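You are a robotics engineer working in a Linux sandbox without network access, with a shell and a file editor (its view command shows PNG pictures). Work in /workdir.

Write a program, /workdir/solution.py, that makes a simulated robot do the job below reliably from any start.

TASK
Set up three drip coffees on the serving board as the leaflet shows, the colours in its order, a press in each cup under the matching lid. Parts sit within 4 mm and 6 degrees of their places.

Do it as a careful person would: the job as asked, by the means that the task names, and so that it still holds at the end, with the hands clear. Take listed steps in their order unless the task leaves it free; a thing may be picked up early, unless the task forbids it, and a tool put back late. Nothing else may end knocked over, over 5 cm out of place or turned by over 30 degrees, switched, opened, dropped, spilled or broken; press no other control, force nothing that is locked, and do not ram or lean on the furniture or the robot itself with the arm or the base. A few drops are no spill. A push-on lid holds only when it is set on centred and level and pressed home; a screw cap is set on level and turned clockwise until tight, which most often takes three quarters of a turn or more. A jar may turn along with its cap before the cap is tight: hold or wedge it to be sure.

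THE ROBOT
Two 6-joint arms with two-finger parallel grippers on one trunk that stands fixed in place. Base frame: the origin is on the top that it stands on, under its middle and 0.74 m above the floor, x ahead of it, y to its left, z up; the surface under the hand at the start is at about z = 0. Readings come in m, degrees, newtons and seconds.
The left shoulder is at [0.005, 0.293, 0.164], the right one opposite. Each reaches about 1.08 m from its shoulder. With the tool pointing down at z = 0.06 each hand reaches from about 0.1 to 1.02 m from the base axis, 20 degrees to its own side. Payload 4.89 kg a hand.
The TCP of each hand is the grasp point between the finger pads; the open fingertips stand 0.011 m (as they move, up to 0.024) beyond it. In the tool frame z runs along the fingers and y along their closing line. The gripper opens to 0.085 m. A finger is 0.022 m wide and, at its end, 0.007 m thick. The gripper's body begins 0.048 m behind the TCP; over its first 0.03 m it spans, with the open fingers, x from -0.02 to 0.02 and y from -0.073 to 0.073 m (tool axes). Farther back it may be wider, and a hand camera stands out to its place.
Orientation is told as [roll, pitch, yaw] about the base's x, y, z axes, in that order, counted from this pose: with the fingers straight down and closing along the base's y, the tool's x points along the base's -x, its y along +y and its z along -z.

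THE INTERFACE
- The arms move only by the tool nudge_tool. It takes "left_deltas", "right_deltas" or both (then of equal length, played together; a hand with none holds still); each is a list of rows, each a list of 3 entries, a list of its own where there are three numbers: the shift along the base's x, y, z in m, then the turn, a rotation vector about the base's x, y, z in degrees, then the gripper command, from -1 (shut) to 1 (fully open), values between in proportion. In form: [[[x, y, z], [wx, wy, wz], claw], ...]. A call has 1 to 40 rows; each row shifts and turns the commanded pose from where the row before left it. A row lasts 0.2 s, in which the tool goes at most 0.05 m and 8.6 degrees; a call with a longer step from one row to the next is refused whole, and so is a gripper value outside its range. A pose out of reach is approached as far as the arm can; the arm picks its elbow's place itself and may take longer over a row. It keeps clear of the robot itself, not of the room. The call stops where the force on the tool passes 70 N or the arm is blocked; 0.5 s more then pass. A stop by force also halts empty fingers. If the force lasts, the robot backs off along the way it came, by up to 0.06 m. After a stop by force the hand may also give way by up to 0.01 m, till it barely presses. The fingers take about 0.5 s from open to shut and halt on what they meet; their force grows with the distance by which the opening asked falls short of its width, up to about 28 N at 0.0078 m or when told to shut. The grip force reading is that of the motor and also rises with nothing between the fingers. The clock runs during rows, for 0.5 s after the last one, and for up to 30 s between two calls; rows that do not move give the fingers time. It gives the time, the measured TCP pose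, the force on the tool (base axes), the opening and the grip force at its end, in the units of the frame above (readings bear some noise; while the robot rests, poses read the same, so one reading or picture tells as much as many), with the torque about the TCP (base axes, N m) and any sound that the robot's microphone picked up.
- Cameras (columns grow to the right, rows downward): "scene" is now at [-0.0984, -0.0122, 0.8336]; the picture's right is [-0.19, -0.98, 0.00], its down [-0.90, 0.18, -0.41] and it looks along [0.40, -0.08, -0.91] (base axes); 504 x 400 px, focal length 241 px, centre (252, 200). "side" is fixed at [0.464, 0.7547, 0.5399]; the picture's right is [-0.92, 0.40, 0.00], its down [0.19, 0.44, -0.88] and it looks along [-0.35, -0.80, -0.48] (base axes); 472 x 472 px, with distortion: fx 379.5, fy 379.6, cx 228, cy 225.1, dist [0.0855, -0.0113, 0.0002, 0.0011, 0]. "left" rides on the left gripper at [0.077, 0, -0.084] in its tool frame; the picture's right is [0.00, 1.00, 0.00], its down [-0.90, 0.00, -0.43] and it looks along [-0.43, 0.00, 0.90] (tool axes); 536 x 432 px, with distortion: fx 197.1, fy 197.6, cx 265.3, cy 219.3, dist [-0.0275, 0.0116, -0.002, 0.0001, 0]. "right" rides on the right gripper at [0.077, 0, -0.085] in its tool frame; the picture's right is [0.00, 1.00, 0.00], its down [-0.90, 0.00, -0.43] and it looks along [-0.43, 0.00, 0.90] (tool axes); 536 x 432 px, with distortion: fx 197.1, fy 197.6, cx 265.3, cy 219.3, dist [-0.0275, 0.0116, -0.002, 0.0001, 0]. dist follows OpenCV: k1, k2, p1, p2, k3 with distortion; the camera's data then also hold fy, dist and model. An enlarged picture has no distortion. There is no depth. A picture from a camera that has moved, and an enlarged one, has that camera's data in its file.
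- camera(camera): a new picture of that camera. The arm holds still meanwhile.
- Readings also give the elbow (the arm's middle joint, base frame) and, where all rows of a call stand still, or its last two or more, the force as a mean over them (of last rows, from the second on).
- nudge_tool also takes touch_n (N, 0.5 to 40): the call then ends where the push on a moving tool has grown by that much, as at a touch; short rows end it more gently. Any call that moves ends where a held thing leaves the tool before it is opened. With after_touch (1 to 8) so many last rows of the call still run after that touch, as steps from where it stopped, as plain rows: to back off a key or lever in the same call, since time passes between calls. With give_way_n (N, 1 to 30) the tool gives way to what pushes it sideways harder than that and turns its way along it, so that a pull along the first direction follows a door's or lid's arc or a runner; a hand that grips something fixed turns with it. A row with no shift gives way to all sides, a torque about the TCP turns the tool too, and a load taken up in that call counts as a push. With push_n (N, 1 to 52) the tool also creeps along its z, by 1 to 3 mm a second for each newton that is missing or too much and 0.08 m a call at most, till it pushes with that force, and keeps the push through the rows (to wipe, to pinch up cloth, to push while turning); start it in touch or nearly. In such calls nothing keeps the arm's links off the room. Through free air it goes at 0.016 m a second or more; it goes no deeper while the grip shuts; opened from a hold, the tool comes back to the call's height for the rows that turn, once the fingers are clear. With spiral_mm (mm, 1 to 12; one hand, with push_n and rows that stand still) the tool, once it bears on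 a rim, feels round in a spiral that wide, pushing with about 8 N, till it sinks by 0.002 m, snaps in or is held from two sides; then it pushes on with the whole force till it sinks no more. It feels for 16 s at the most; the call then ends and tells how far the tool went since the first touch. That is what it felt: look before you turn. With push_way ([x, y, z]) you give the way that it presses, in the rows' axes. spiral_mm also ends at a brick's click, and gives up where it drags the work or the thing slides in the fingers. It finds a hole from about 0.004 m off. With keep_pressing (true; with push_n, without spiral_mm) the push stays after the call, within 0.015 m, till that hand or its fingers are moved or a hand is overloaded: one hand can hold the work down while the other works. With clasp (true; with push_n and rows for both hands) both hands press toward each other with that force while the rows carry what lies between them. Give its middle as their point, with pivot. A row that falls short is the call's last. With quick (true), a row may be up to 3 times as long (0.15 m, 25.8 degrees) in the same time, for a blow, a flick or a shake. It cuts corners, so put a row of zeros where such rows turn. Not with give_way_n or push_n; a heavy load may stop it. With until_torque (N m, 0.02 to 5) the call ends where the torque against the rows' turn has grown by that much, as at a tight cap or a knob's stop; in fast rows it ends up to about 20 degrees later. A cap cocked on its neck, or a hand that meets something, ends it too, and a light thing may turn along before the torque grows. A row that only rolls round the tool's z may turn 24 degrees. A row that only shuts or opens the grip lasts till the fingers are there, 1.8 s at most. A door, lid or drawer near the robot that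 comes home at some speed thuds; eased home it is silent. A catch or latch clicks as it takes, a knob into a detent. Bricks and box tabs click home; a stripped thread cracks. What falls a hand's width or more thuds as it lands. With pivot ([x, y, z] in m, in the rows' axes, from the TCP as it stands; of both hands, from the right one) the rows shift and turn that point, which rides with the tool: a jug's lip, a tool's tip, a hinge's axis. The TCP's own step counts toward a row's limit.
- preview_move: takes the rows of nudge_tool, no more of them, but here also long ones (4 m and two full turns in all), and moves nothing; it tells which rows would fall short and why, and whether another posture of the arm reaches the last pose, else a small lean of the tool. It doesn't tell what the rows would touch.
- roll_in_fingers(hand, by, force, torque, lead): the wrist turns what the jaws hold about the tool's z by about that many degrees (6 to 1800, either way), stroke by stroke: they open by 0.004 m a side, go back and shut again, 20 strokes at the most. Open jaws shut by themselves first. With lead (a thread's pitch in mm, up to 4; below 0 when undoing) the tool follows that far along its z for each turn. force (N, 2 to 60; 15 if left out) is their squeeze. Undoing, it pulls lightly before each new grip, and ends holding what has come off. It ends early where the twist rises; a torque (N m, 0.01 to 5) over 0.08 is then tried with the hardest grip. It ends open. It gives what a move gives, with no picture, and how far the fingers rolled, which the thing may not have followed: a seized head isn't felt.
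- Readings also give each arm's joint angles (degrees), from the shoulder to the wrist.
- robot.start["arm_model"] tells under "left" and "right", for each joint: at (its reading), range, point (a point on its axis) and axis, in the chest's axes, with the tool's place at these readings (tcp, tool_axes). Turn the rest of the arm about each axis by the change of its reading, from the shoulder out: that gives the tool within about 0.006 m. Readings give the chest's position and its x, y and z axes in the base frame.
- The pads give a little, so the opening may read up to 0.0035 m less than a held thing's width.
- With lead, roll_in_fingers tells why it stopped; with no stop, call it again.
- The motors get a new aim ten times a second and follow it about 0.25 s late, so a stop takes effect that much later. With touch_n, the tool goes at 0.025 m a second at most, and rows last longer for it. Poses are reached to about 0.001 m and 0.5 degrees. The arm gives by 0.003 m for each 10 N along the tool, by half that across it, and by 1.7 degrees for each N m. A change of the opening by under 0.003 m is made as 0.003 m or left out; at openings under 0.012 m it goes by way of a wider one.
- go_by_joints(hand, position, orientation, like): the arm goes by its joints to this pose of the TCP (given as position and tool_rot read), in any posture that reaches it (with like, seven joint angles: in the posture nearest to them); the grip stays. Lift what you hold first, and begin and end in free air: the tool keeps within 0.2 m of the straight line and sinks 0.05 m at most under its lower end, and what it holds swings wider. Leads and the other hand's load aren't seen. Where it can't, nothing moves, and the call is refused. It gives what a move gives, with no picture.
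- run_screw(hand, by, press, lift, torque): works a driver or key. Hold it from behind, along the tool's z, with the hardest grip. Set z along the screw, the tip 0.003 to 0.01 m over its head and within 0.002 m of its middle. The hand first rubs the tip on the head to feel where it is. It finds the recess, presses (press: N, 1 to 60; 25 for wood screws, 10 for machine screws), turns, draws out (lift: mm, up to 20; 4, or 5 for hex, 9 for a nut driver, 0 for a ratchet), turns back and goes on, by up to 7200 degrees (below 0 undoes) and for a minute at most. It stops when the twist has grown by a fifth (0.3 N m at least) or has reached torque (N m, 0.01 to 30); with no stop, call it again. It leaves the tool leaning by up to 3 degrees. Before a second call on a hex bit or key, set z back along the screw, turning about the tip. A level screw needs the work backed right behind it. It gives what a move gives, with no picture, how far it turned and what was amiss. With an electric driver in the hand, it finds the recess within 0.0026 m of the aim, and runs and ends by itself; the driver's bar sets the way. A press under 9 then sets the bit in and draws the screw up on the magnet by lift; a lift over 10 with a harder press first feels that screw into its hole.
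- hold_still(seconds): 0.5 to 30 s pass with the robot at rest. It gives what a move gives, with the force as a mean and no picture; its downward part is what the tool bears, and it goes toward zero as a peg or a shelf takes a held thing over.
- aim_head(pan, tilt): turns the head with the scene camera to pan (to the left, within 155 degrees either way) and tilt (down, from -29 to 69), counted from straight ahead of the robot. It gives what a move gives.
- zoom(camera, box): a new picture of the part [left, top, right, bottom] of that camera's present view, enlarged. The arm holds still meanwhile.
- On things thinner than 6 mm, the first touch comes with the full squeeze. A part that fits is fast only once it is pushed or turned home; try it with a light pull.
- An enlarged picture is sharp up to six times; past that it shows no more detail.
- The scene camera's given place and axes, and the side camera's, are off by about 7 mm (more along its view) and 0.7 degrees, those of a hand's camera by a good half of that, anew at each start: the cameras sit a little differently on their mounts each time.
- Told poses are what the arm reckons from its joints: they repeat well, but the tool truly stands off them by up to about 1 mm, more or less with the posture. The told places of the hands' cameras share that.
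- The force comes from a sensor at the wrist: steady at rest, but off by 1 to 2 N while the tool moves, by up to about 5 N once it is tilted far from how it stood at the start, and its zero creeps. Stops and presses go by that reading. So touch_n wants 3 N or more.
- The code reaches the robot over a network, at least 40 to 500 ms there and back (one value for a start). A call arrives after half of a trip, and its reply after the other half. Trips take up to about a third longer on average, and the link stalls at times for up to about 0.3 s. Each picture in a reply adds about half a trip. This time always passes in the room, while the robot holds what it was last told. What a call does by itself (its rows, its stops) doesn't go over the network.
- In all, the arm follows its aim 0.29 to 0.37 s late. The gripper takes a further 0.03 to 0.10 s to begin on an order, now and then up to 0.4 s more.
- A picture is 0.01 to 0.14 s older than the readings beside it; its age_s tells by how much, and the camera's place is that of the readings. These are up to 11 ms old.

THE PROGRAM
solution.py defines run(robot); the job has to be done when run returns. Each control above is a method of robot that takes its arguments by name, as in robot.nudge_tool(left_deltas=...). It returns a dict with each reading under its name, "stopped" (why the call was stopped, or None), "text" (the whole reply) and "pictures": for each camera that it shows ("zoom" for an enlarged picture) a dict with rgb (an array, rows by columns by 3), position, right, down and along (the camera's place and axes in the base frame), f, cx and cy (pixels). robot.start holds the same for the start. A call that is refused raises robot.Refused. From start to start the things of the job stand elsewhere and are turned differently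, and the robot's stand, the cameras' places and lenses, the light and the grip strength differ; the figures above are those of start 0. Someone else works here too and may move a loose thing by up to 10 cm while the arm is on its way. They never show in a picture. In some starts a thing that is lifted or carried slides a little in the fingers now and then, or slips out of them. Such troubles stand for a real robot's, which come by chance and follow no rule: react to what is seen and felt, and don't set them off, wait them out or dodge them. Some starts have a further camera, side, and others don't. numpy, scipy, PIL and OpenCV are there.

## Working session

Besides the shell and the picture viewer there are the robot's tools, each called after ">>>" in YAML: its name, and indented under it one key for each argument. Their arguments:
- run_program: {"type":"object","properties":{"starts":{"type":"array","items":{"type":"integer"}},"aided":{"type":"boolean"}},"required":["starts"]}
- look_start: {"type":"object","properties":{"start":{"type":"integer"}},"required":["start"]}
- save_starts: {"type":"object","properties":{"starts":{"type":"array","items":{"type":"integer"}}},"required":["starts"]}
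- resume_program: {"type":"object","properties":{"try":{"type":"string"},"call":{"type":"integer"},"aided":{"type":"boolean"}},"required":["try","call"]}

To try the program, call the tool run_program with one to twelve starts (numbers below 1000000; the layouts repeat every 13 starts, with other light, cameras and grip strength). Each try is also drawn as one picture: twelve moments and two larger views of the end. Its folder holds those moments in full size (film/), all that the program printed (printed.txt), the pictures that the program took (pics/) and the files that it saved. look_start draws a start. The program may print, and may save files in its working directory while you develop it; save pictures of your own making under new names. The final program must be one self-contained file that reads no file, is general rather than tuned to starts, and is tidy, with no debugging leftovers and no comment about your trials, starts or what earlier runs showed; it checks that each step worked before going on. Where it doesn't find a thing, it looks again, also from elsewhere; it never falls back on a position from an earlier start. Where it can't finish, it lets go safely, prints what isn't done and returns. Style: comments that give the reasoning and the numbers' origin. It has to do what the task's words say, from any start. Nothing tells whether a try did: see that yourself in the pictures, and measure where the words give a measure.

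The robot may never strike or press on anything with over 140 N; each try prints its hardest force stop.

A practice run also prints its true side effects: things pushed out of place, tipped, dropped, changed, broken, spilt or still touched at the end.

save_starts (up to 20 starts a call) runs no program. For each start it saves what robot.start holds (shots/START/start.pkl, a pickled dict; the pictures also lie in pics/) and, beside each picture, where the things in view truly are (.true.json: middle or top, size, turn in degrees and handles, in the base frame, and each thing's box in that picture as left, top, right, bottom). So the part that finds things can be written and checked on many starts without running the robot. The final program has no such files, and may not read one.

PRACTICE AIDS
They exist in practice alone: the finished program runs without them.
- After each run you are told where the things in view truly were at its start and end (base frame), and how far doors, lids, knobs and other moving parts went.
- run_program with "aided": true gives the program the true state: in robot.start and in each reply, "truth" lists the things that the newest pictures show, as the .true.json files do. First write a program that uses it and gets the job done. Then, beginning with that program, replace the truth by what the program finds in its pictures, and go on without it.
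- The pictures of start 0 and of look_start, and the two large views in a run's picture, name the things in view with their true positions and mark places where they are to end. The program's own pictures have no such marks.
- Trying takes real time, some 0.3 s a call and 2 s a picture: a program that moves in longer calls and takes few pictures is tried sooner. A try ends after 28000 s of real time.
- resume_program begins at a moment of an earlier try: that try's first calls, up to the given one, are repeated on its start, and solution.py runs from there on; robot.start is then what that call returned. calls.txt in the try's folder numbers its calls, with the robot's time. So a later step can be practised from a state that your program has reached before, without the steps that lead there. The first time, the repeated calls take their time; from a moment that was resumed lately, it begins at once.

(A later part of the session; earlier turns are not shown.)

```bash
cd /workdir && cat src/a_head.py src/b_world.py src/c_arm.py
```

```text
"""Set up three drip coffees (phin filters) on the serving board, as the leaflet shows.

The leaflet's steps are: a glass into each large ring, a cup onto each glass in the drawn order
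of colours, a press into each cup, the matching lid onto each cup, the sugar pot into the small ring.

Outline
  1. The head camera surveys the table and reads the colour order off the leaflet.
  2. Each hand camera's mounting error is measured on the board, whose shape is known.
  3. Each part is moved by the hand and the hand posture that leave the most room. It is looked at
     again just before the grasp, measured in the fingers, lowered by touch and looked at once more.

Lengths are in metres and angles in degrees unless a name says otherwise. The sizes of the parts,
the board and the gripper were measured in enlarged pictures.
"""
import itertools
from collections import Counter
from dataclasses import dataclass, field
from functools import cached_property

import cv2
import numpy as np
from scipy import ndimage
from scipy.optimize import least_squares
from scipy.spatial.transform import Rotation

UP = np.array([0.0, 0.0, 1.0])
SIDES = ("left", "right")
COLOURS = ("red", "gold", "black")


def turn(axis, degrees):
    """Rotation matrix (or a stack of them) about one of the base's axes."""
    return Rotation.from_euler(axis, degrees, degrees=True).as_matrix()


def unit(v):
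    return v / np.maximum(np.linalg.norm(v, axis=-1, keepdims=True), 1e-12)


def wrap(degrees):
    return (degrees + 180.0) % 360.0 - 180.0


def at_height(xy, z):
    return np.array([xy[0], xy[1], z])


# ---------------------------------------------------------------------------------------------
# The parts, the board and the leaflet
# ---------------------------------------------------------------------------------------------

@dataclass(frozen=True)
class Kind:
    """A kind of part. All are round; heights count from the part's foot."""
    height: float
    blocks: tuple       # upright cylinders (radius, top) that enclose it
    width: float        # the opening that is read when it is held
    tip_z: float        # where the fingertips are when it is held
    open_to_take: float
    open_to_leave: float
    seat_z: float       # height of its foot above the table in the finished set
    entry: float        # how far above that it first meets its seat's rim

    @property
    def depth(self):
        """How far the fingers reach down it, and so how far it can slide before it is out."""
        return self.height - self.tip_z

    @property
    def open_to_hold(self):
        """The squeeze is full at 8 mm under the width. Jaws told to shut would shove a part that slips."""
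        return self.width - 0.012 if self.width > 0.024 else 0.0


KINDS = {
    "glass": Kind(0.078, ((0.0295, 0.078),), 0.058, 0.049, 0.082, 0.072, 0.008, 0.012),
    "cup": Kind(0.064, ((0.0412, 0.011), (0.030, 0.064)), 0.0585, 0.036, 0.082, 0.072, 0.079, 0.006),
    # The fingers open only a little inside the cup, whose bore is 55 mm.
    "press": Kind(0.046, ((0.0255, 0.004), (0.006, 0.046)), 0.0117, 0.030, 0.040, 0.021, 0.104, 0.040),
    "lid": Kind(0.037, ((0.0315, 0.012), (0.02, 0.02), (0.008, 0.037)), 0.014, 0.0235, 0.042, 0.030, 0.136, 0.007),
    "pot": Kind(0.061, ((0.026, 0.052), (0.007, 0.061)), 0.0515, 0.025, 0.076, 0.064, 0.008, 0.012),
}

THE_SET = Counter({"glass": 3, "press": 3, "pot": 1, **{f"{c} {kind}": 1 for c in COLOURS for kind in ("cup", "lid")}})

BOARD_HALF = (0.18, 0.05)
SLAB_Z, RING_Z = 0.0065, 0.020
# Each ring's place along the board, inner and outer radius. The board's axis points to the small one.
RINGS = ((-0.130, 0.0294, 0.0345), (-0.036, 0.0294, 0.0345), (0.058, 0.0294, 0.0345), (0.142, 0.0256, 0.031))
# The leaflet leans back by 30 degrees. The wall behind it is no nearer than the foot of its prop.
LEAFLET_HALF_WIDTH, LEAFLET_DEPTH, LEAFLET_TOP, LEAFLET_TO_WALL = 0.21, 0.151, 0.265, 0.19


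@dataclass(eq=False)
class Part:
    kind: str
    colour: str         # "" for the kinds that come in one colour
    xy: np.ndarray
    z: float = 0.0
    ring: int = None    # which ring it has been set over; None while it is loose
    doubt: float = 0.0  # how far xy may be off
    seen: bool = True   # False for a part that went home by touch but does not show there

    @property
    def spec(self):
        return KINDS[self.kind]

    @property
    def name(self):
        return f"{self.colour} {self.kind}".strip()

    @property
    def foot(self):
        return at_height(self.xy, self.z)


@dataclass
class World:
    parts: list = field(default_factory=list)
    board: np.ndarray = None      # x, y of its middle, and its yaw
    leaflet: np.ndarray = None    # x, y of the middle of its lower edge, and the yaw it leans back to

    def ring_xy(self, ring):
        return self.board[:2] + RINGS[ring][0] * turn("z", self.board[2])[:2, 0]

    def loose(self):
        return [p for p in self.parts if p.ring is None]

    def names(self):
        return Counter(p.name for p in self.parts if p.seen)

    def missing(self):
        return THE_SET - self.names()

    def stack(self, ring):
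        return sorted((p for p in self.parts if p.ring == ring), key=lambda p: p.z)

    def gap(self, balls, without=()):
        """Smallest gap between balls (N, K, 4) and the table or the things on it, for each of N poses."""
        x, y, z, r = np.moveaxis(balls, 2, 0)
        return (np.min([z, *self.distances(x, y, z, without)], axis=0) - r).min(axis=1)

    def clearing(self, spots, without=()):
        """How far each spot (N, 2) on the table is from the nearest thing."""
        x, y = np.transpose(spots)
        return np.min([np.ones(len(x)), *self.distances(x, y, 0 * x, without)], axis=0)

    def distances(self, x, y, z, without):
        """From points to each thing in turn."""
        for part in self.parts:
            for radius, top in part.spec.blocks if part not in without else ():
                sideways = np.hypot(x - part.xy[0], y - part.xy[1]) - radius
                yield np.hypot(np.maximum(sideways, 0), np.maximum(z - part.z - top, 0))
        if self.board is not None:
            along, across = self.local(self.board, x, y)
            yield np.max([np.abs(along) - BOARD_HALF[0], np.abs(across) - BOARD_HALF[1], z - RING_Z], axis=0)
        if self.leaflet is not None:
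            behind, across = self.local(self.leaflet, x, y)
            before_face = (z * LEAFLET_DEPTH - behind * LEAFLET_TOP) / np.hypot(LEAFLET_DEPTH, LEAFLET_TOP)
            # Its place is known only from the head camera, hence the extra 15 mm.
            yield np.max([before_face, np.abs(across) - LEAFLET_HALF_WIDTH, z - LEAFLET_TOP], axis=0) - 0.015
            yield self.leaflet[0] + LEAFLET_TO_WALL - x

    def covers(self, points, eye, without=()):
        """Which points have a part between them and the eye."""
        slope = (eye - points)[:, :2] / np.maximum(eye[2] - points[:, 2:], 1e-3)
        covered = np.zeros(len(points), bool)
        for part in self.parts:
            for radius, top in part.spec.blocks if part not in without else ():
                low, high = np.maximum(part.z - points[:, 2], 0), part.z + top - points[:, 2]
                apart = part.xy - points[:, :2]
                rise = np.clip((apart * slope).sum(axis=1) / ((slope ** 2).sum(axis=1) + 1e-9), low, high)
                covered |= (high > 0) & (np.linalg.norm(apart - rise[:, None] * slope, axis=1) < radius)
        return covered

    def cover(self, picture):
        """covers, for the eye of a picture."""
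        return lambda points: self.covers(points, picture.position)

    @staticmethod
    def local(pose, x, y):
        c, s = np.cos(np.radians(pose[2])), np.sin(np.radians(pose[2]))
        return (x - pose[0]) * c + (y - pose[1]) * s, (y - pose[1]) * c - (x - pose[0]) * s


# ---------------------------------------------------------------------------------------------
# The robot's shape, for telling how much room a pose leaves
# ---------------------------------------------------------------------------------------------

# Link lengths and sideways offsets, from robot.start["arm_model"].
SHOULDER_Z, UPPER_ARM, FOREARM = 0.164, 0.425, 0.392
UPPER_ARM_OFFSET, WRIST_OFFSET, WRIST_LINK, WRIST_TO_TCP = 0.138, 0.134, 0.100, 0.242
FULL_OPENING = 0.085
FINGERS_DOWN = np.diag([-1.0, 1.0, -1.0])   # the tool's axes at roll = pitch = yaw = 0
# The head's mast as balls (x, y, z, radius): its foot, the bracket across it, the pole leaning back.
MAST = np.array([[0, 0, 0.03, 0.05], [0, 0, 0.07, 0.05]] + [[x, 0, 0.095, 0.03] for x in (0.045, -0.05, -0.08, -0.11)]
                + [[-0.02 - 0.11 * t, 0, 0.12 + 0.7 * t, 0.035] for t in np.linspace(0, 1, 16)])


def tool_axes(yaw, lean=0.0):
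    """The tool turned by yaw and leant about its closing line; a positive lean raises the camera."""
    return turn("z", yaw) @ turn("y", lean) @ FINGERS_DOWN


def fingertip(opening):
    """How far the tips stand beyond the TCP. The fingers swing on 57 mm links, 11 to 24 mm."""
    return 0.024 - 0.057 + np.sqrt(0.057 ** 2 - (opening / 2 - 0.0063) ** 2)


def gripper_balls(opening):
    """The gripper as balls (x, y, z, radius) in the tool frame."""
    half, tip = opening / 2, fingertip(opening)
    finger = [(x, half + 0.005 + out, tip - back, 0.006)
              for x in (-0.006, 0.006) for back, out in ((0.005, 0), (0.015, 0.003), (0.027, 0.003))]
    elbow_y = 0.048 + 0.12 * opening
    finger += [(0, half + 0.017, tip - 0.047, 0.015), (0, (half + 0.017 + elbow_y) / 2, -0.06, 0.016),
               (0, elbow_y, -0.085, 0.017), (0, 0.015, -0.068, 0.021)]
    body = [(0, 0, -0.105, 0.04), (0, 0, -0.135, 0.04), (0, 0, -0.17, 0.04),
            (-0.043, 0, -0.082, 0.021), (-0.043, 0, -0.1, 0.021),      # the block opposite the camera
            (0.055, 0, -0.105, 0.015), (0.081, 0, -0.093, 0.023)]      # the camera and its bracket
    return np.array(finger + [(x, -y, z, r) for x, y, z, r in finger] + body)


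def ball_chain(start, end, count, radius):
    """Balls along a link, for N poses at once: (N, count, 4)."""
    t = np.linspace(0, 1, count)[None, :, None]
    centres = start[:, None] * (1 - t) + end[:, None] * t
    return np.concatenate([centres, np.full(centres.shape[:2] + (1,), radius)], axis=2)


def gap_between(a, b):
    """Smallest gap between two sets of balls, (N, A, 4) and (N or 1, B, 4), for each of N poses."""
    apart = np.linalg.norm(a[:, :, None, :3] - b[:, None, :, :3], axis=3)
    return (apart - a[:, :, None, 3] - b[:, None, :, 3]).min(axis=(1, 2))


@dataclass
class Body:
    """One arm at N poses: its balls, and whether each pose is within the joints' ranges."""
    root: np.ndarray      # base, shoulder housing and upper arm
    middle: np.ndarray    # elbow and forearm
    hand: np.ndarray      # wrist and gripper
    grip: np.ndarray      # the gripper alone
    bulk: np.ndarray      # the links as things in the room meet them, which is 25 mm thicker than they look
    reached: np.ndarray

    def balls(self):
        return np.concatenate([self.root, self.middle, self.hand], axis=1)


class ArmShape:
    """Inverse kinematics of one arm in its usual posture: elbow up, wrist ahead of the forearm."""

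    def __init__(self, side, model):
        self.base = np.array(model["point"][0][:2] + [0.0])
        self.sign = 1.0 if side == "left" else -1.0    # the arms are mirror images

    def polar(self, tcp, axes):
        """Heading of the arm's plane, and the wrist's distance from the base within that plane."""
        wrist = tcp - WRIST_TO_TCP * axes[..., 2] - self.base
        distance = np.maximum(np.hypot(wrist[..., 0], wrist[..., 1]), WRIST_OFFSET)
        heading = np.arctan2(wrist[..., 1], wrist[..., 0]) + self.sign * np.arcsin(WRIST_OFFSET / distance)
        return np.degrees(heading), np.sqrt(distance ** 2 - WRIST_OFFSET ** 2)

    def directions(self, heading):
        """Unit vectors along the arm's plane and toward the side that the shoulder stands out to."""
        c, s = np.cos(np.radians(heading)), np.sin(np.radians(heading))
        return np.stack([c, s, 0 * c], -1), self.sign * np.stack([s, -c, 0 * c], -1)

    def to_polar(self, tcp, axes):
        """A pose as heading, reach, height, twist (the tool's yaw counted from the heading) and lean."""
        heading, reach = self.polar(tcp, axes)
        yaw, lean, _ = Rotation.from_matrix(axes @ FINGERS_DOWN).as_euler("ZYX", degrees=True)
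        return np.array([heading, reach, tcp[2], wrap(yaw - heading), lean])

    def from_polar(self, heading, reach, height, twist, lean):
        ahead, aside = self.directions(heading)
        axes = tool_axes(heading + twist, lean)
        tcp = self.base + reach[..., None] * ahead + WRIST_OFFSET * aside + WRIST_TO_TCP * axes[..., 2]
        tcp[..., 2] = height
        return tcp, axes

    def body(self, tcp, axes, opening):
        heading, reach = self.polar(tcp, axes)
        ahead, aside = self.directions(heading)
        wrist = tcp - WRIST_TO_TCP * axes[:, :, 2]
        link = self.sign * unit(np.cross(aside, axes[:, :, 2]))
        wrist_root = wrist - WRIST_LINK * link
        hub = np.broadcast_to(self.base + SHOULDER_Z * UP, wrist.shape)
        out, up = ((wrist_root - hub) * ahead).sum(1), wrist_root[:, 2] - SHOULDER_Z
        span = np.hypot(out, up)
        bend = np.arccos(np.clip((span ** 2 - UPPER_ARM ** 2 - FOREARM ** 2) / (2 * UPPER_ARM * FOREARM), -1, 1))
        lift = np.arctan2(out, up) - np.arctan2(FOREARM * np.sin(bend), UPPER_ARM + FOREARM * np.cos(bend))
        elbow = hub + UPPER_ARM * (np.sin(lift)[:, None] * ahead + np.cos(lift)[:, None] * UP)
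        twist = np.arctan2((axes[:, :, 1] * link).sum(1), -(axes[:, :, 0] * link).sum(1))
        # A few degrees inside the joints' ranges, and well away from the singular postures.
        reached = ((reach > 0.07) & (np.degrees(bend) > 20) & (np.degrees(bend) < 157)
                   & (np.degrees(lift) > -88) & (np.abs(np.degrees(twist)) < 168) & (np.abs(heading) < 165))
        grip = gripper_balls(opening)
        grip = np.concatenate([tcp[:, None] + np.einsum("nij,kj->nki", axes, grip[:, :3]),
                               np.broadcast_to(grip[:, 3:], (len(tcp), len(grip), 1))], axis=2)
        offset = UPPER_ARM_OFFSET * aside
        root = [ball_chain(hub - 0.15 * UP, hub - 0.12 * UP, 2, 0.076), ball_chain(hub - 0.08 * UP, hub, 3, 0.062),
                ball_chain(hub + 0.05 * aside, hub + 0.155 * aside, 4, 0.062),
                ball_chain(hub + offset, elbow + offset, 10, 0.055)]
        middle = [ball_chain(elbow + 0.155 * aside, elbow, 4, 0.062),
                  ball_chain(elbow, wrist_root - WRIST_OFFSET * aside, 9, 0.046)]
        joints = [ball_chain(wrist_root - (WRIST_OFFSET + 0.01) * aside, wrist_root, 4, 0.044),
                  ball_chain(wrist_root - 0.02 * link, wrist, 4, 0.044),
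                  ball_chain(wrist - 0.02 * axes[:, :, 2], wrist + 0.04 * axes[:, :, 2], 2, 0.044)]
        # The upper arm's lower end hangs down to a glass's rim, unless the arm leans well back.
        heel = self.base + offset + np.where(np.degrees(lift) < -23, 0.118, 0.098)[:, None] * UP
        bulk = [balls + [0, 0, 0, 0.025] for balls in root[3:] + middle + joints] + [ball_chain(heel, heel, 1, 0.029)]
        groups = root, middle, joints + [grip], [grip], bulk
        return Body(*(np.concatenate(group, axis=1) for group in groups), reached)
```

```bash
cd /workdir && cat src/d_plan.py src/e_hand.py
```

```text
# ---------------------------------------------------------------------------------------------
# Planning: which hand, how turned, and along which way
# ---------------------------------------------------------------------------------------------

# Gaps that the ball model has to show. The first three are where preview_move starts to object.
KEEP_FROM_OWN_ARM, KEEP_FROM_OTHER_ARM, KEEP_FROM_MAST, KEEP_FROM_THINGS = 0.027, 0.028, 0.004, 0.004
AMPLE_ROOM = 0.014                  # more room than this is not worth a worse posture
CARRY_CLEARANCE = 0.018             # at speed the arm cuts curves by a few mm
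HOVER = 0.14                        # above a grasp; the camera then sees 0.16 m all round the part
TALLEST_LOOSE = KINDS["glass"].height
LOWEST_WAY = TALLEST_LOOSE + 0.045  # for the TCP, which the fingertips stand up to 24 mm beyond
LEG_POSES = 41                      # so many are checked along a leg, 2 to 3 cm apart
CAMERA_IN_TOOL = np.array([0.077, 0.0, -0.084])
YAWS = np.arange(-180.0, 180.0, 10.0)
LEANS = (0.0, 12.0, 24.0, 36.0, 46.0)
MOST_LEAN_IN_CUP = 12.0             # with more, the fingers would meet the cup's rim
# Where an idle arm waits: its heading, counted outward. It stays above the leaflet's height.
PARK_HEADINGS = (120.0, 150.0, 80.0, 20.0)
PARK_REACH, PARK_HEIGHT = 0.30, 0.36       # folded so far that the upper arm leans back by 26 degrees


def grasp_offset(kind, axes):
    """From a part's foot to the TCP that holds it.

    The point 12 mm behind the fingertips lies on the part's axis. A leaning pad's corner hangs
    lower than its middle, so the hold is that much higher.
    """
    spec, along = KINDS[kind], axes[..., 2]
    lean_sine = np.hypot(along[..., 0], along[..., 1])[..., None]
    return (spec.tip_z + 0.012 + 0.006 * lean_sine) * UP - (fingertip(spec.width) - 0.012) * along


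def foot_in_tool(kind, lean):
    axes = tool_axes(0.0, lean)
    return -grasp_offset(kind, axes) @ axes


def look_past_load(goal, foot, tcp, axes):
    """The TCP moved back from over a seat until the held part no longer hides that from the camera."""
    radius, top = goal.spec.blocks[0]
    camera, toward_camera = tcp + axes @ CAMERA_IN_TOOL, unit(axes[..., 0] * [1, 1, 0])
    out, over_seat = ((camera - foot) * toward_camera).sum(axis=-1), camera[..., 2] - goal.z - goal.spec.entry
    shadow = np.max([out + (radius + 0.004 - out) * over_seat / (camera[..., 2] - foot[2] - z) for z in (0, top)], axis=0)
    return tcp - np.maximum(shadow + RINGS[0][2], 0)[..., None] * toward_camera


@dataclass
class Plan:
    part: Part
    goal: Part          # the same part as it will stand afterwards
    side: str
    park: float         # where the other arm waits meanwhile
    lean: float
    take_yaw: float
    leave_yaw: float
    cost: float


class Planner:
    def __init__(self, world, shapes):
        self.world, self.shapes = world, shapes
        self.failures = Counter()       # by (part's name, side, lean), so that a next try differs

    def parked(self, side, heading, twist=0.0):
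        shape = self.shapes[side]
        return shape.from_polar(*np.array([[shape.sign * heading], [PARK_REACH], [PARK_HEIGHT], [twist], [0.0]]))

    def room(self, side, tcp, axes, opening, other, without=(), keep=KEEP_FROM_THINGS):
        """By how much each pose exceeds the gaps it has to keep; below zero it can't be used."""
        body = self.shapes[side].body(tcp, axes, opening)
        room = np.full(len(tcp), -1.0)
        ok = body.reached
        if ok.any():
            balls = body.balls()[ok]
            links = self.world.gap(body.bulk[ok]) - KEEP_FROM_THINGS
            room[ok] = np.min([gap_between(body.hand[ok], body.root[ok]) - KEEP_FROM_OWN_ARM,
                               gap_between(balls, MAST[None]) - KEEP_FROM_MAST,
                               gap_between(balls, other) - KEEP_FROM_OTHER_ARM,
                               self.world.gap(body.grip[ok], without) - keep,
                               np.where(links < 0, links, AMPLE_ROOM)], axis=0)     # their model errs on the safe side
        return room

    def room_to_take(self, side, part, axes, other):
        grasp = part.foot + grasp_offset(part.kind, axes)
        return np.min([self.room(side, grasp + rise * UP, axes, part.spec.open_to_take, other, (part,))
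                       for rise in (0.0, 0.035, 0.08, HOVER)], axis=0)

    def room_under_load(self, tcp, axes, part, foot, keep):
        """As room, for the held part; foot is its place in the tool frame. It may slide down on the way."""
        lowest = tcp + axes @ foot - max(part.spec.depth - keep, 0) * UP
        points = lowest[:, None] + np.vstack([circle(part.spec.blocks[0][0], 0, 8)[:, :3], np.zeros(3)])
        gap = self.world.gap(np.pad(points, ((0, 0), (0, 0), (0, 1))), [part])
        return np.minimum(gap, lowest[:, 2] - TALLEST_LOOSE) - keep      # a glass may have been moved anywhere

    def approach(self, part, goal, axes, foot):
        """For N postures of the tool: the TCP that looks at the seat and the TCP over it, as low as they can be."""
        look, over = np.full((2, len(axes), 3), np.nan)
        for height in max(TALLEST_LOOSE, goal.z + goal.spec.entry) + CARRY_CLEARANCE + np.arange(0.003, 0.15, 0.01):
            left = np.isnan(look[:, 0])
            over[left] = at_height(goal.xy, height) - axes[left] @ foot
            back = look_past_load(goal, at_height(goal.xy, height), over[left], axes[left])
            room = [self.room_under_load(back + t * (over[left] - back), axes[left], part, foot, 0.008) for t in (0, 0.5, 1)]
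            look[left] = np.where(np.min(room, axis=0)[:, None] >= 0, back, np.nan)
            if not np.isnan(look).any():
                break
        return np.where(np.isnan(look), over, look), over

    def room_to_leave(self, side, part, goal, axes, look, over, other):
        seat = [p for p in self.world.parts if np.linalg.norm(p.xy - goal.xy) < 0.02]
        down = goal.foot + grasp_offset(part.kind, axes)
        return np.min([self.room(side, tcp, axes, part.spec.open_to_leave, other, [part] + seat)
                       for tcp in (down, 0.7 * down + 0.3 * over, 0.3 * down + 0.7 * over, over, look)], axis=0)

    def posture_cost(self, side, xy, axes, room):
        """Little room costs most; a wrist turned far from its middle costs a little."""
        heading, _ = self.shapes[side].polar(np.broadcast_to(at_height(xy, 0), (len(axes), 3)), axes)
        cost = np.maximum(AMPLE_ROOM - room, 0) / AMPLE_ROOM * 3 + np.abs(wrap(YAWS - heading)) / 300
        return np.where(room < 0, np.inf, cost)

    def best_plan(self, part, goal, parks, busy):
        """The best way to bring a part to its goal, or None.

        parks lists the headings at which each arm can wait, the handiest first; busy is the arm at work.
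        """
        found = []
        in_cup = part.kind == "press" and goal.ring is not None
        for lean in LEANS:
            if (in_cup and lean > MOST_LEAN_IN_CUP) or any(p.cost < lean / 12 + 0.8 for p in found):
                break
            axes, foot = tool_axes(YAWS, lean), foot_in_tool(part.kind, lean)
            look, over = self.approach(part, goal, axes, foot)
            for side, idle in (SIDES, SIDES[::-1]):
                for rank, park in enumerate(parks[idle]):
                    waiting = self.shapes[idle].body(*self.parked(idle, park), FULL_OPENING)
                    if self.world.gap(waiting.bulk)[0] < KEEP_FROM_THINGS:
                        continue
                    other = waiting.balls()
                    take = self.posture_cost(side, part.xy, axes, self.room_to_take(side, part, axes, other))
                    if np.isinf(take.min()):
                        continue
                    leave = self.posture_cost(side, goal.xy, axes, self.room_to_leave(side, part, goal, axes, look, over, other))
                    both = take[:, None] + leave[None] + np.abs(wrap(YAWS[:, None] - YAWS[None])) / 400
                    i, j = np.unravel_index(both.argmin(), both.shape)
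                    cost = (both[i, j] + lean / 12 + 0.3 * (rank > 0) + 0.5 * (side != busy)
                            + 2 * self.failures[part.name, side, lean])
                    if cost >= min((p.cost for p in found), default=np.inf):
                        continue
                    ends = (part.foot - axes[i] @ foot, axes[i]), (look[j], axes[j])
                    if next(self.routes(side, *ends, part.spec.width, other, (part, foot)), None):
                        found.append(Plan(part, goal, side, park, lean, YAWS[i], YAWS[j], cost))
                        if both[i, j] < 1.0:
                            break
        return min(found, key=lambda p: p.cost, default=None)

    def free_spots(self, part):
        """Places to set a part aside, nearest first: in the open, with a hand's room all round."""
        spots = np.array(list(itertools.product(np.arange(0.1, 0.5, 0.04), np.arange(-0.52, 0.53, 0.04))))
        open_all_round = self.world.clearing(spots, (part,)) > 0.07
        for centre, radius in [(shape.base[:2], 0.28) for shape in self.shapes.values()] + [((0, 0), 0.17), (part.xy, 0.06)]:
            open_all_round &= np.linalg.norm(spots - centre, axis=1) > radius
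        return sorted(spots[open_all_round], key=lambda spot: np.linalg.norm(spot - part.xy))

    def plain_ways(self, start, goal):
        """Ways between two poses in polar form, each a list of legs; the short and low ones come first.

        They swing round the arm's own base, as the arm itself does. Folding the arm for the swing is
        the only safe way while a glass might stand unseen under the shoulder.
        """
        t = np.linspace(0, 1, LEG_POSES)
        if "glass" not in self.world.missing():
            for height in np.arange(max(min(start[2], goal[2]), LOWEST_WAY), 0.46, 0.02):
                for arch, bulge in itertools.product((0.0, 0.1), (0.0, 0.06, -0.12, 0.14)):
                    way = np.linspace(start, goal, len(t))
                    way[:, 2] = np.maximum(way[:, 2], height)
                    way[:, 1:3] += np.sin(np.pi * t)[:, None] * [bulge, arch]
                    yield [way]
        for height, reach in itertools.product((PARK_HEIGHT, PARK_HEIGHT + 0.08), (PARK_REACH, PARK_REACH - 0.08)):
            corners = np.array([start, start, goal, goal])
            corners[:, 2], corners[1:3, 1] = height, reach
            yield legs_through(corners)

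    def detours(self, start, goal, room):
        """As plain_ways, for tight spots: by way of two poses out of a random sample. room judges poses."""
        if "glass" in self.world.missing():
            return
        random = np.random.default_rng(0)
        sides = []
        for end in (start, goal):
            column = end + np.outer(np.arange(0.0, 0.3, 0.01), [0, 0, 1, 0, 0])
            column = column[(room(column) >= 0) & (column[:, 2] >= LOWEST_WAY)]
            if not len(column):
                return
            posts = column[0] + random.uniform(-1, 1, (80, 5)) * [35, 0.25, 0.1, 30, 0] + [0, 0, 0.07, 0, 0]
            posts = np.vstack([column[0], posts[(room(posts) >= 0) & (posts[:, 2] >= LOWEST_WAY)]])
            sides.append([(column[0], post) for post in posts if room(np.linspace(column[0], post, 21)).min() >= 0])
        choices = [np.array([*first, *second[::-1]]) for first, second in itertools.product(*sides)]
        choices.sort(key=lambda corners: np.linalg.norm(np.diff(corners, axis=0) * [0.01, 1, 1, 0.002, 0], axis=1).sum())
        yield from map(legs_through, choices[::len(choices) // 150 + 1])

    def routes(self, side, start, goal, opening, other, load=None):
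        """The free ways from one pose to another, each as legs: up, across, down.

        load is the held part and its foot's place in the tool frame.
        """
        shape, without = self.shapes[side], [load[0]] if load else []

        def room_across(tcp, axes):
            room = self.room(side, tcp, axes, opening, other, without, CARRY_CLEARANCE)
            return np.minimum(room, self.room_under_load(tcp, axes, *load, CARRY_CLEARANCE)) if load else room

        ends = shape.to_polar(*start), shape.to_polar(*goal)
        detours = self.detours(*ends, lambda poses: room_across(*shape.from_polar(*poses.T)) - 0.001)
        for way in itertools.chain(self.plain_ways(*ends), detours):
            tcp, axes = shape.from_polar(*np.vstack(way).T)
            # What the ends differ by from the polar form (a slight roll) is blended in along the way.
            t = np.linspace(0, 1, len(tcp))
            for weight, end, index in ((1 - t, start, 0), (t, goal, -1)):
                rest = Rotation.from_matrix(axes[index].T @ end[1]).as_rotvec()
                axes = axes @ Rotation.from_rotvec(weight[:, None] * rest).as_matrix()
                tcp[:, :2] += weight[:, None] * (end[0] - tcp[index])[:2]
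            room = room_across(tcp, axes)
            # A high way may lead out of a tight spot, if it gets no tighter than that.
            tight = np.clip(room[0] - 0.002, -0.03, 0) if tcp[:, 2].min() > 0.3 else 0
            down = straight((tcp[-1], axes[-1]), goal)
            if room.min() >= tight and self.room(side, *down, opening, other, without).min() > -0.004:
                yield [straight(start, (tcp[0], axes[0])), *zip(np.split(tcp, len(way)), np.split(axes, len(way))), down]


def legs_through(corners):
    return [np.linspace(a, b, LEG_POSES) for a, b in zip(corners, corners[1:])]


def straight(start, goal):
    """A leg from one pose to another: the TCP goes straight and the tool turns evenly."""
    t = np.linspace(0, 1, 9)[:, None]
    swing = Rotation.from_matrix(goal[1] @ start[1].T).as_rotvec()
    return start[0] + t * (goal[0] - start[0]), Rotation.from_rotvec(t * swing).as_matrix() @ start[1]


# ---------------------------------------------------------------------------------------------
# Moving a hand
# ---------------------------------------------------------------------------------------------

ROW_SHIFT, ROW_TURN, MOST_ROWS = 0.042, 8.0, 40     # a little under what a row and a call may hold
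TOUCH_N = 4.0                                       # the force reads up to 2 N off while moving


class Setback(Exception):
    """A step did not go as planned; the job looks at the table again and makes a new plan."""


class Hand:
    """One arm's moves. Rows count from the commanded pose, so that pose is kept track of as aim."""

    def __init__(self, robot, side):
        self.robot, self.side = robot, side
        self.reply = robot.start
        self.aim = self.pose()
        self.opening = FULL_OPENING
        self.load = None      # the part that is held
        self.grip = None      # its pose in the tool frame
        self.parked_at = None

    def pose(self):
        axes = Rotation.from_euler("xyz", self.reply[f"{self.side}_tool_rot"], degrees=True).as_matrix()
        return np.array(self.reply[f"{self.side}_position"]), axes @ FINGERS_DOWN

    @property
    def width(self):
        return self.reply[f"{self.side}_grip_width"]

    @property
    def empty(self):
        """Whether the fingers have reached the opening that they were asked for."""
        return self.width < self.opening + 0.002

    def holds(self, part):
        """Whether the opening is the part's width, give or take what the pads yield."""
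        return abs(self.width - part.spec.width) < 0.0045

    def load_pose(self):
        tcp, axes = self.pose()
        return tcp + axes @ self.grip[0], axes @ self.grip[1]

    def note_load_pose(self, pose):
        tcp, axes = self.pose()
        self.grip = axes.T @ (pose[0] - tcp), axes.T @ pose[1]

    def pose_for_load(self, foot, yaw):
        """The tool's pose that stands the load upright with its foot at a place."""
        axes = turn("z", yaw) @ self.grip[1].T
        return foot - axes @ self.grip[0], axes

    def row(self, shift=(0, 0, 0), swing=(0, 0, 0)):
        return [[float(v) for v in shift], [float(v) for v in swing], 2 * self.opening / FULL_OPENING - 1]

    def rows(self, legs, step):
        """Rows along the legs. Each leg starts and ends slowly, so that no corner is cut."""
        rows = []
        for tcp, axes in legs:
            swings = Rotation.from_matrix(axes[1:] @ axes[:-1].transpose(0, 2, 1)).as_rotvec()
            effort = np.maximum(np.linalg.norm(np.diff(tcp, axis=0), axis=1) / step,
                                np.degrees(np.linalg.norm(swings, axis=1)) / ROW_TURN)
            done = np.concatenate([[0], np.cumsum(effort + 1e-9)])
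            if done[-1] < 1e-3:
                continue
            count = int(np.ceil(done[-1])) + (2 if done[-1] > 1 else 0)
            pace = np.minimum(1.0, (np.minimum(np.arange(count), np.arange(count)[::-1]) + 0.8) / 2.3)
            while done[-1] * pace.max() > pace.sum():
                pace = np.insert(pace, len(pace) // 2, pace.max())
            at = np.interp(np.concatenate([[0], np.cumsum(pace)]) / pace.sum() * done[-1], done, np.arange(len(done)))
            i = np.minimum(at.astype(int), len(swings) - 1)
            part = (at - i)[:, None]
            points = tcp[i] + part * (tcp[i + 1] - tcp[i])
            turns = Rotation.from_rotvec(part * swings[i]) * Rotation.from_matrix(axes[i])
            rows += [self.row(points[k + 1] - points[k], (turns[k + 1] * turns[k].inv()).as_rotvec(degrees=True))
                     for k in range(len(pace))]
        return rows

    def send(self, rows, **options):
        """Plays the rows; tells why they were stopped, or None."""
        for first in range(0, len(rows), MOST_ROWS):
            self.reply = self.robot.nudge_tool(**{f"{self.side}_deltas": rows[first:first + MOST_ROWS]}, **options)
            if self.reply["stopped"] or "as far as the arm can" in self.reply["text"]:
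                self.aim = self.pose()
                return self.reply["stopped"] or "out of reach"
        return None

    def can_follow(self, legs):
        """Whether the robot itself finds every pose of the legs within reach."""
        rows = self.rows(legs, ROW_SHIFT)
        merge = -(-len(rows) // MOST_ROWS)      # a preview takes longer rows, but no more of them
        merged = []
        for first in range(0, len(rows), max(merge, 1)):
            swing = Rotation.identity()
            for row in rows[first:first + merge]:
                swing = Rotation.from_rotvec(row[1], degrees=True) * swing
            merged.append(self.row(np.sum([r[0] for r in rows[first:first + merge]], 0), swing.as_rotvec(degrees=True)))
        return not merged or "short" not in self.robot.preview_move(**{f"{self.side}_deltas": merged})["text"]

    def follow(self, legs, step=ROW_SHIFT):
        self.parked_at = None
        stopped = self.send(self.rows(legs, step) + [self.row()])
        if stopped:
            raise Setback(f"the {self.side} hand was stopped: {stopped}")
        self.aim = legs[-1][0][-1], legs[-1][1][-1]
        if np.linalg.norm(self.pose()[0] - self.aim[0]) > 0.006:
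            self.aim = self.pose()
            raise Setback(f"the {self.side} hand did not get where it was sent")

    def go(self, tcp, axes=None, step=ROW_SHIFT):
        self.follow([straight(self.aim, (tcp, self.aim[1] if axes is None else axes))], step)

    def settle(self, within=0.0005):
        """Takes out what the joints' play has left. The play then acts the other way, hence 0.7."""
        for _ in range(3):
            tcp, axes = self.pose()
            miss = self.aim[0] - tcp
            swing = Rotation.from_matrix(self.aim[1] @ axes.T).as_rotvec(degrees=True)
            if np.linalg.norm(miss[:2]) < within and abs(miss[2]) < 0.001 and np.linalg.norm(swing) < 0.6:
                return
            if self.send([self.row(0.7 * miss, 0.5 * swing), self.row()]):
                raise Setback(f"the {self.side} hand was stopped while settling")

    def lower(self, depth, step):
        """Goes straight down until it touches something; tells whether it did."""
        count = max(int(np.ceil(depth / step)), 1)
        goal = self.aim[0] - depth * UP, self.aim[1]
        stopped = self.send([self.row((0, 0, -depth / count))] * count, touch_n=TOUCH_N)
        if not stopped:
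            # Close to a joint's end the arm may fall short without saying so.
            self.aim = goal if np.linalg.norm(self.pose()[0] - goal[0]) < 0.003 else self.pose()
        elif "force" not in stopped:
            raise Setback(f"the {self.side} hand was stopped: {stopped}")
        return bool(stopped)

    def set_opening(self, opening):
        self.opening = opening
        self.send([self.row()])
```

```bash
cd /workdir && cat src/f_fit.py src/g_board.py src/g_shapes.py
```

```text
# ---------------------------------------------------------------------------------------------
# Fitting a known shape's outline to the edges in a picture
# ---------------------------------------------------------------------------------------------

EDGE_CONTRAST = 0.02      # a step of this size in tone counts half; the grain stays well under it


class Picture:
    """An enlarged picture, which has no distortion. mount corrects the camera's told place."""

    def __init__(self, data, mount, error_per_metre, robot_balls):
        self.data, self.rgb, self.error_per_metre = data, data["rgb"], error_per_metre
        self.place(mount)
        # The robot hides what is behind it, save for the balls that stand for the camera itself.
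        apart = np.linalg.norm(robot_balls[:, :3] - self.position, axis=1)
        self.blockers = robot_balls[apart > robot_balls[:, 3] + 0.02]

    @cached_property
    def tone(self):
        """The root evens out edges on black parts and edges on bright ones."""
        return cv2.GaussianBlur(np.sqrt(self.rgb.astype(np.float32) / 255), (0, 0), 0.8)

    def place(self, mount):
        told = Rotation.from_matrix(np.column_stack([self.data[k] for k in ("right", "down", "along")]))
        self.position, self.axes = moved((np.array(self.data["position"]), told.as_matrix()), mount)

    def project(self, points):
        seen = (points - self.position) @ self.axes
        return [self.data["cx"], self.data["cy"]] + self.data["f"] * seen[..., :2] / np.maximum(seen[..., 2:], 1e-3)

    def sample(self, pixels, image=None):
        flat = pixels.reshape(-1, pixels.shape[-2], 2).astype(np.float32)
        values = cv2.remap(self.tone if image is None else image, flat, None, cv2.INTER_LINEAR,
                           borderMode=cv2.BORDER_REPLICATE)
        return values.reshape(pixels.shape[:-1] + (-1,))

    def pixel_size(self, point):
        return np.linalg.norm(point - self.position) / self.data["f"]

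    def doubt(self, point):
        """How far off a place on the table may be: the camera's own error grows with the distance."""
        return self.error_per_metre * np.linalg.norm(point - self.position)

    def in_frame(self, points):
        pixels = self.project(points)
        return ((pixels > 3) & (pixels < np.array(self.rgb.shape[1::-1]) - 4)).all(axis=-1)

    def looks_down_on(self, points):
        """In the frame, and seen at no more than 60 degrees from straight above."""
        return self.in_frame(points) & (unit(self.position - points)[..., 2] > 0.5)

    def shows(self, points):
        """Which points are in the frame and not behind the robot."""
        rays = points - self.position
        length = np.linalg.norm(rays, axis=1, keepdims=True)
        centres = self.blockers[:, :3] - self.position
        along = np.clip(rays / length @ centres.T, 0, length)
        miss_squared = (centres ** 2).sum(1) - 2 * along * (rays / length @ centres.T) + along ** 2
        return self.in_frame(points) & (miss_squared > self.blockers[:, 3] ** 2).all(axis=1)


def moved(pose, change):
    """A pose (origin, axes) after a shift and a turn (in radians), both along its own axes."""
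    return pose[0] + pose[1] @ change[:3], pose[1] @ Rotation.from_rotvec(change[3:]).as_matrix()


def upright(origin, yaw=0.0):
    return np.array(origin, float), turn("z", yaw)


def placed(pose, points):
    return pose[0] + points @ pose[1].T


def seen_from(pose, points):
    """Points of the base frame in the pose's own frame."""
    return (points - pose[0]) @ pose[1]


def circle(radius, z, count=48):
    """Points of a level circle and the tangents there, as rows (x, y, z, dx, dy, dz)."""
    angle = (np.arange(count) + 0.5) * 2 * np.pi / count
    c, s, one = np.cos(angle), np.sin(angle), np.ones(count)
    return np.column_stack([radius * c, radius * s, z * one, -s, c, 0 * one])


def cylinder(foot, radius, height):
    """Points round the foot and the top of an upright cylinder."""
    return foot + np.vstack([circle(radius, z, 16)[:, :3] for z in (0.0, height)])


def line(start, end, count):
    start, end = np.array(start, float), np.array(end, float)
    t = (np.arange(count)[:, None] + 0.5) / count
    return np.column_stack([start + t * (end - start), np.tile(unit(end - start), (count, 1))])


class Edges:
    """How much of an edge there is across an outline, at each of its points and up to reach pixels off."""

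    def __init__(self, picture, pose, outline, reach):
        self.picture, self.points = picture, outline[:, :3]
        self.pixels = picture.project(placed(pose, self.points))
        along = unit(picture.project(placed(pose, self.points + 1e-4 * outline[:, 3:6])) - self.pixels)
        self.normals = along[:, ::-1] * [1, -1]
        reach = int(np.ceil(2 * reach))
        self.offsets = np.arange(-reach, reach + 1) / 2
        spots = self.pixels[:, None] + (np.arange(-reach - 6, reach + 7) / 2)[:, None] * self.normals[:, None]
        before, on, after = (picture.sample(spots + step * along[:, None]) for step in (-1.5, 0, 1.5))
        tone = (before + on + after) / 3
        across = np.linalg.norm(tone[:, 4:] - tone[:, :-4], axis=2)
        lengthwise = np.linalg.norm(after - before, axis=2)[:, 2:-2] * 2 / 3
        # An edge runs along the outline and is a peak across it; a shadow's slow fade is none.
        self.contrast = np.maximum(across - lengthwise, 0)[:, 4:-4]
        self.slope = across[:, 3:-3]
        self.peaks = (across[:, 4:-4] >= across[:, 3:-5]) & (across[:, 4:-4] > across[:, 5:-3])
        self.strength = self.peaks * self.contrast ** 2 / (self.contrast ** 2 + EDGE_CONTRAST ** 2)

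    def rates(self, pose):
        """Pixels across the outline per unit of each of the six changes of the pose."""
        moves = [self.picture.project(placed(moved(pose, 1e-5 * e), self.points)) - self.pixels for e in np.eye(6)]
        return (np.array(moves) * self.normals).sum(axis=2).T / 1e-5

    def nearest(self, width):
        """For each point, the offset of the best edge within about width pixels, and its weight."""
        merit = self.strength * np.exp(-0.5 * (self.offsets / width) ** 2)
        rows, best = np.arange(len(merit)), merit.argmax(axis=1)
        low, top, high = (self.slope[rows, best + k] for k in range(3))
        fraction = np.clip(0.5 * (low - high) / np.minimum(low - 2 * top + high, -1e-6), -0.5, 0.5)
        return self.offsets[best] + fraction / 2, merit[rows, best]


@dataclass
class Fit:
    pose: tuple
    support: float        # the share of the visible outline that lies on an edge
    share_seen: float     # the share of the outline that neither the frame nor the robot cuts off
    edges: Edges = None

    @property
    def xy(self):
        return self.pose[0][:2]


def fit_outline(picture, outline_at, pose, spans, hidden=None):
    """Moves a shape until its outline lies on the picture's edges.

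    outline_at gives the outline as seen from a point in the shape's frame. spans are how far each of
    the pose's six changes is searched, 0 where it is known. hidden tells which points are covered.
    """
    spans = np.array(spans, float)
    free = spans > 0

    def edges_at(pose, reach):
        outline = outline_at(seen_from(pose, picture.position))
        points = placed(pose, outline[:, :3])
        seen = picture.shows(points)
        share = seen.mean()
        if hidden is not None:
            seen &= ~hidden(points)
        return (Edges(picture, pose, outline[seen], reach) if seen.sum() >= 15 else None), share

    # A search on ever finer grids cannot be caught by a near, wrong edge as a descent could.
    start, window = pose, spans
    per_axis = {1: 41, 2: 31, 3: 15}.get(free.sum(), 7)
    while True:
        edges, share = edges_at(pose, 1)
        if edges is None:
            return Fit(pose, 0.0, share)
        rates = edges.rates(pose)
        swing = np.percentile(np.abs(rates) * window, 90, axis=0)
        edges, _ = edges_at(pose, min(np.linalg.norm(swing), 70) + 2)
        step = 2 * swing.max() / (per_axis - 1)
        ticks = [np.linspace(-w, w, 2 * int(np.ceil(s / step - 0.01)) + 1) if w else [0.0] for w, s in zip(window, swing)]
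        changes = np.array(list(itertools.product(*ticks)))
        slack = max(0.5 * step, 0.7)
        blunt = ndimage.grey_dilation(edges.strength, structure=-0.5 * (np.arange(-40, 41)[None] / 2 / slack) ** 2 * 0.5)
        columns = np.clip(np.rint(2 * changes @ rates.T).astype(int) + len(edges.offsets) // 2, 0, len(edges.offsets) - 1)
        pose = moved(pose, changes[blunt[np.arange(len(rates)), columns].sum(axis=1).argmax()])
        if step < 1.5:
            break
        window = np.minimum(window, window * 1.5 * step / np.maximum(swing, 1e-9))

    for width in (1.5, 1.0, 1.0, 0.8):
        edges, share = edges_at(pose, 3)
        if edges is None:
            return Fit(pose, 0.0, share)
        offsets, weights = edges.nearest(width)
        rates = edges.rates(pose)[:, free]
        gone = np.concatenate([seen_from(start, pose[0]), Rotation.from_matrix(start[1].T @ pose[1]).as_rotvec()])
        pull = 1.0 / spans[free] ** 2       # toward the start, for what the outline does not tell
        change = np.zeros(6)
        change[free] = np.linalg.solve(rates.T * weights @ rates + np.diag(pull),
                                       rates.T * weights @ offsets - pull * gone[free])
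        pose = moved(pose, change)
    edges, share = edges_at(pose, 3)
    return Fit(pose, 0.0, share) if edges is None else Fit(pose, edges.nearest(1.0)[1].mean(), share, edges)


def slab_outline(eye):
    """The slab's edge against the table."""
    pieces = []
    for axis, sign in itertools.product((0, 1), (-1, 1)):
        start, end = np.array(BOARD_HALF + (SLAB_Z,)), np.array(BOARD_HALF + (SLAB_Z,))
        start[axis] = end[axis] = sign * BOARD_HALF[axis]
        start[1 - axis] *= -1
        if sign * eye[axis] > BOARD_HALF[axis]:      # this side's face shows, so its foot meets the table
            start[2] = end[2] = 0.0
        pieces.append(line(start, end, (20, 60)[axis]))
    return np.vstack(pieces)


def board_outline(eye):
    rings = [circle(radius, RING_Z, 40) + [along, 0, 0, 0, 0, 0] for along, *radii in RINGS for radius in radii]
    return np.vstack([slab_outline(eye)] + rings)


def fit_board(picture, board, within, world):
    start = upright(at_height(board, 0), board[2])
    return fit_outline(picture, board_outline, start, (within, within, 0, 0, 0, within / 0.25), world.cover(picture))


def flat_place(pose):
    return np.array([*pose[0][:2], np.degrees(np.arctan2(pose[1][1, 0], pose[1][0, 0]))])


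def fit_mount(pictures, board, world):
    """A hand camera's mounting error and the board's place, from views of the board from several sides.

    Gives also the worst view's support. Each view is first fitted by itself, to find the right edges;
    there the camera's error shows as a shift of the board, in height too.
    """
    poses, guess = [], np.concatenate([np.zeros(6), board])
    for picture in pictures:
        pose = fit_board(picture, board, 0.025, world).pose
        poses.append(fit_outline(picture, board_outline, pose, (0.02, 0.02, 0.02, 0, 0, 0), world.cover(picture)).pose)
    usual_error = np.array([0.004] * 3 + [0.007] * 3)       # as the robot's description gives it

    def board_pose(values):
        return upright(at_height(values[6:8], 0), values[8])

    for width in (3.0, 3.0, 2.0, 2.0, 1.5, 1.0, 1.0, 0.8):
        matches = []
        for picture, pose in zip(pictures, poses):
            outline = board_outline(seen_from(pose, picture.position))
            points = placed(pose, outline[:, :3])
            edges = Edges(picture, pose, outline[picture.shows(points) & ~world.covers(points, picture.position)], 7)
            matches.append((edges, *edges.nearest(width)))

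        def misses(values):
            rows = [values[:6] / usual_error]
            for edges, offsets, weights in matches:
                edges.picture.place(values[:6])
                shift = edges.picture.project(placed(board_pose(values), edges.points)) - edges.pixels
                rows.append(((shift * edges.normals).sum(axis=1) - offsets) * np.sqrt(weights))
            return np.concatenate(rows)

        guess = least_squares(misses, guess, x_scale=[*usual_error, 0.004, 0.004, 1.0], loss="soft_l1").x
        misses(guess)
        poses = [board_pose(guess)] * len(pictures)
    return guess[:6], guess[6:], min(weights.mean() for _, _, weights in matches)


class Shape:
    """A round part as the camera sees it. The numbers are (radius, height) in mm.

    solid is the section of what is opaque; circles are its sharp edges; walls are the stretches of
    the section whose flanks show against the background. The circles in telling are the ones that
    it is searched by, and those in face are where its colour is read.
    """
    CELL = 0.00025

    def __init__(self, solid, circles, walls, telling, face):
        self.circles, self.walls = np.array(circles) / 1000, np.array(walls).reshape(-1, 2, 2) / 1000
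        self.telling = self.circles[:telling]
        self.face = np.vstack([circle(r / 1000, z / 1000, 40 if z < 60 else 12)[:, :3] for r, z in face])
        section = np.array(solid) / 1000
        self.radius, self.top = section.max(axis=0)
        cells = np.zeros((int(self.top / self.CELL) + 3, int(self.radius / self.CELL) + 3), np.uint8)
        cv2.fillPoly(cells, [np.rint(section / self.CELL).astype(np.int32)], 1)
        self.cells = cv2.erode(cells, np.ones((3, 3))) > 0      # so that an edge does not hide itself

    def hides(self, points, eye):
        """Which points the part covers for an eye; both are given in the part's frame."""
        rays = unit(eye - points)
        nearest = -(points * rays).sum(axis=1, keepdims=True) + rays[:, 2:] * self.top / 2
        reach = np.hypot(self.radius, self.top / 2)
        spots = points[:, None] + np.maximum(nearest + np.arange(-reach, reach, 0.001), 0.001)[..., None] * rays[:, None]
        rows = np.rint(spots[..., 2] / self.CELL).astype(int)
        columns = np.rint(np.hypot(spots[..., 0], spots[..., 1]) / self.CELL).astype(int)
        inside = self.cells[np.clip(rows, -1, len(self.cells) - 1), np.minimum(columns, self.cells.shape[1] - 1)]
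        return inside.any(axis=1)

    def outline(self, eye):
        pieces = [circle(radius, z, int(10 + 1500 * radius)) for radius, z in self.circles]
        bearing, distance = np.arctan2(eye[1], eye[0]), max(np.hypot(eye[0], eye[1]), 1e-6)
        for (r0, z0), (r1, z1) in self.walls:
            # A cone's flanks are where its radius at the eye's height is tangent to the line of sight.
            cosine = (r0 + (r1 - r0) * (eye[2] - z0) / (z1 - z0)) / distance
            for angle in (bearing + np.array([-1, 1]) * np.arccos(cosine) if abs(cosine) < 0.9 else ()):
                c, s = np.cos(angle), np.sin(angle)
                count = int(2 + 300 * (z1 - z0) * distance / np.linalg.norm(eye))
                pieces.append(line((r0 * c, r0 * s, z0), (r1 * c, r1 * s, z1), count))
        outline = np.vstack(pieces)
        return outline[~self.hides(outline[:, :3], eye)]


SHAPES = {
    # Of a glass, only the milk in it is opaque.
    "glass": Shape(solid=((0, 9), (23.5, 9), (24.6, 26.2), (0, 26.2)),
                   circles=((24.6, 26.2), (29.1, 78), (26.5, 78)),
                   walls=(((26.5, 3), (29.1, 78)),),
                   telling=1, face=((9, 26.5), (15, 26.5), (20, 26.5))),
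    "cup": Shape(solid=((0, 0), (24.5, 0), (24.5, 7), (40, 7), (41.1, 10.3), (39.3, 8), (29, 8), (29, 62), (30, 62),
                        (30, 64), (27.6, 64), (27.6, 25), (0, 25)),
                 circles=((41.1, 10.3), (29.9, 64), (27.6, 64)),
                 walls=(((29.3, 12), (29.3, 60)),),
                 telling=2, face=((33, 9), (36, 9), (28.8, 64.2))),
    "press": Shape(solid=((0, 0), (25.5, 0), (25.5, 4), (3, 3), (3, 28), (6, 28), (6, 46), (0, 46)),
                   circles=((25.5, 4), (5.5, 46)),
                   walls=(((3, 4), (3, 28)), ((6, 28), (6, 45))),
                   telling=1, face=((10, 4), (15, 4), (20, 4))),
    "lid": Shape(solid=((0, 0), (26, 0), (26, 7), (31.5, 8), (31.5, 9.5), (20, 19), (7, 21), (7.2, 36), (0, 36)),
                 circles=((31.5, 9.3), (7.2, 35.5)),
                 walls=(((7.1, 22), (7.2, 35)),),
                 telling=1, face=((15, 21), (23, 17), (27, 14))),
    "pot": Shape(solid=((0, 0), (22, 0), (24.7, 16), (24.7, 41), (25.8, 42), (25.8, 44), (15, 49), (5, 51), (5, 61), (0, 61)),
                 circles=((25.8, 44.5), (5, 60.8), (22, 0.3), (24.7, 38.2), (24.7, 32.4)),      # the last two: its blue band
                 walls=(((22, 0), (24.7, 16)), ((24.7, 16), (24.7, 41))),
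                 telling=1, face=((10, 52), (15, 51), (20, 49))),
}
```

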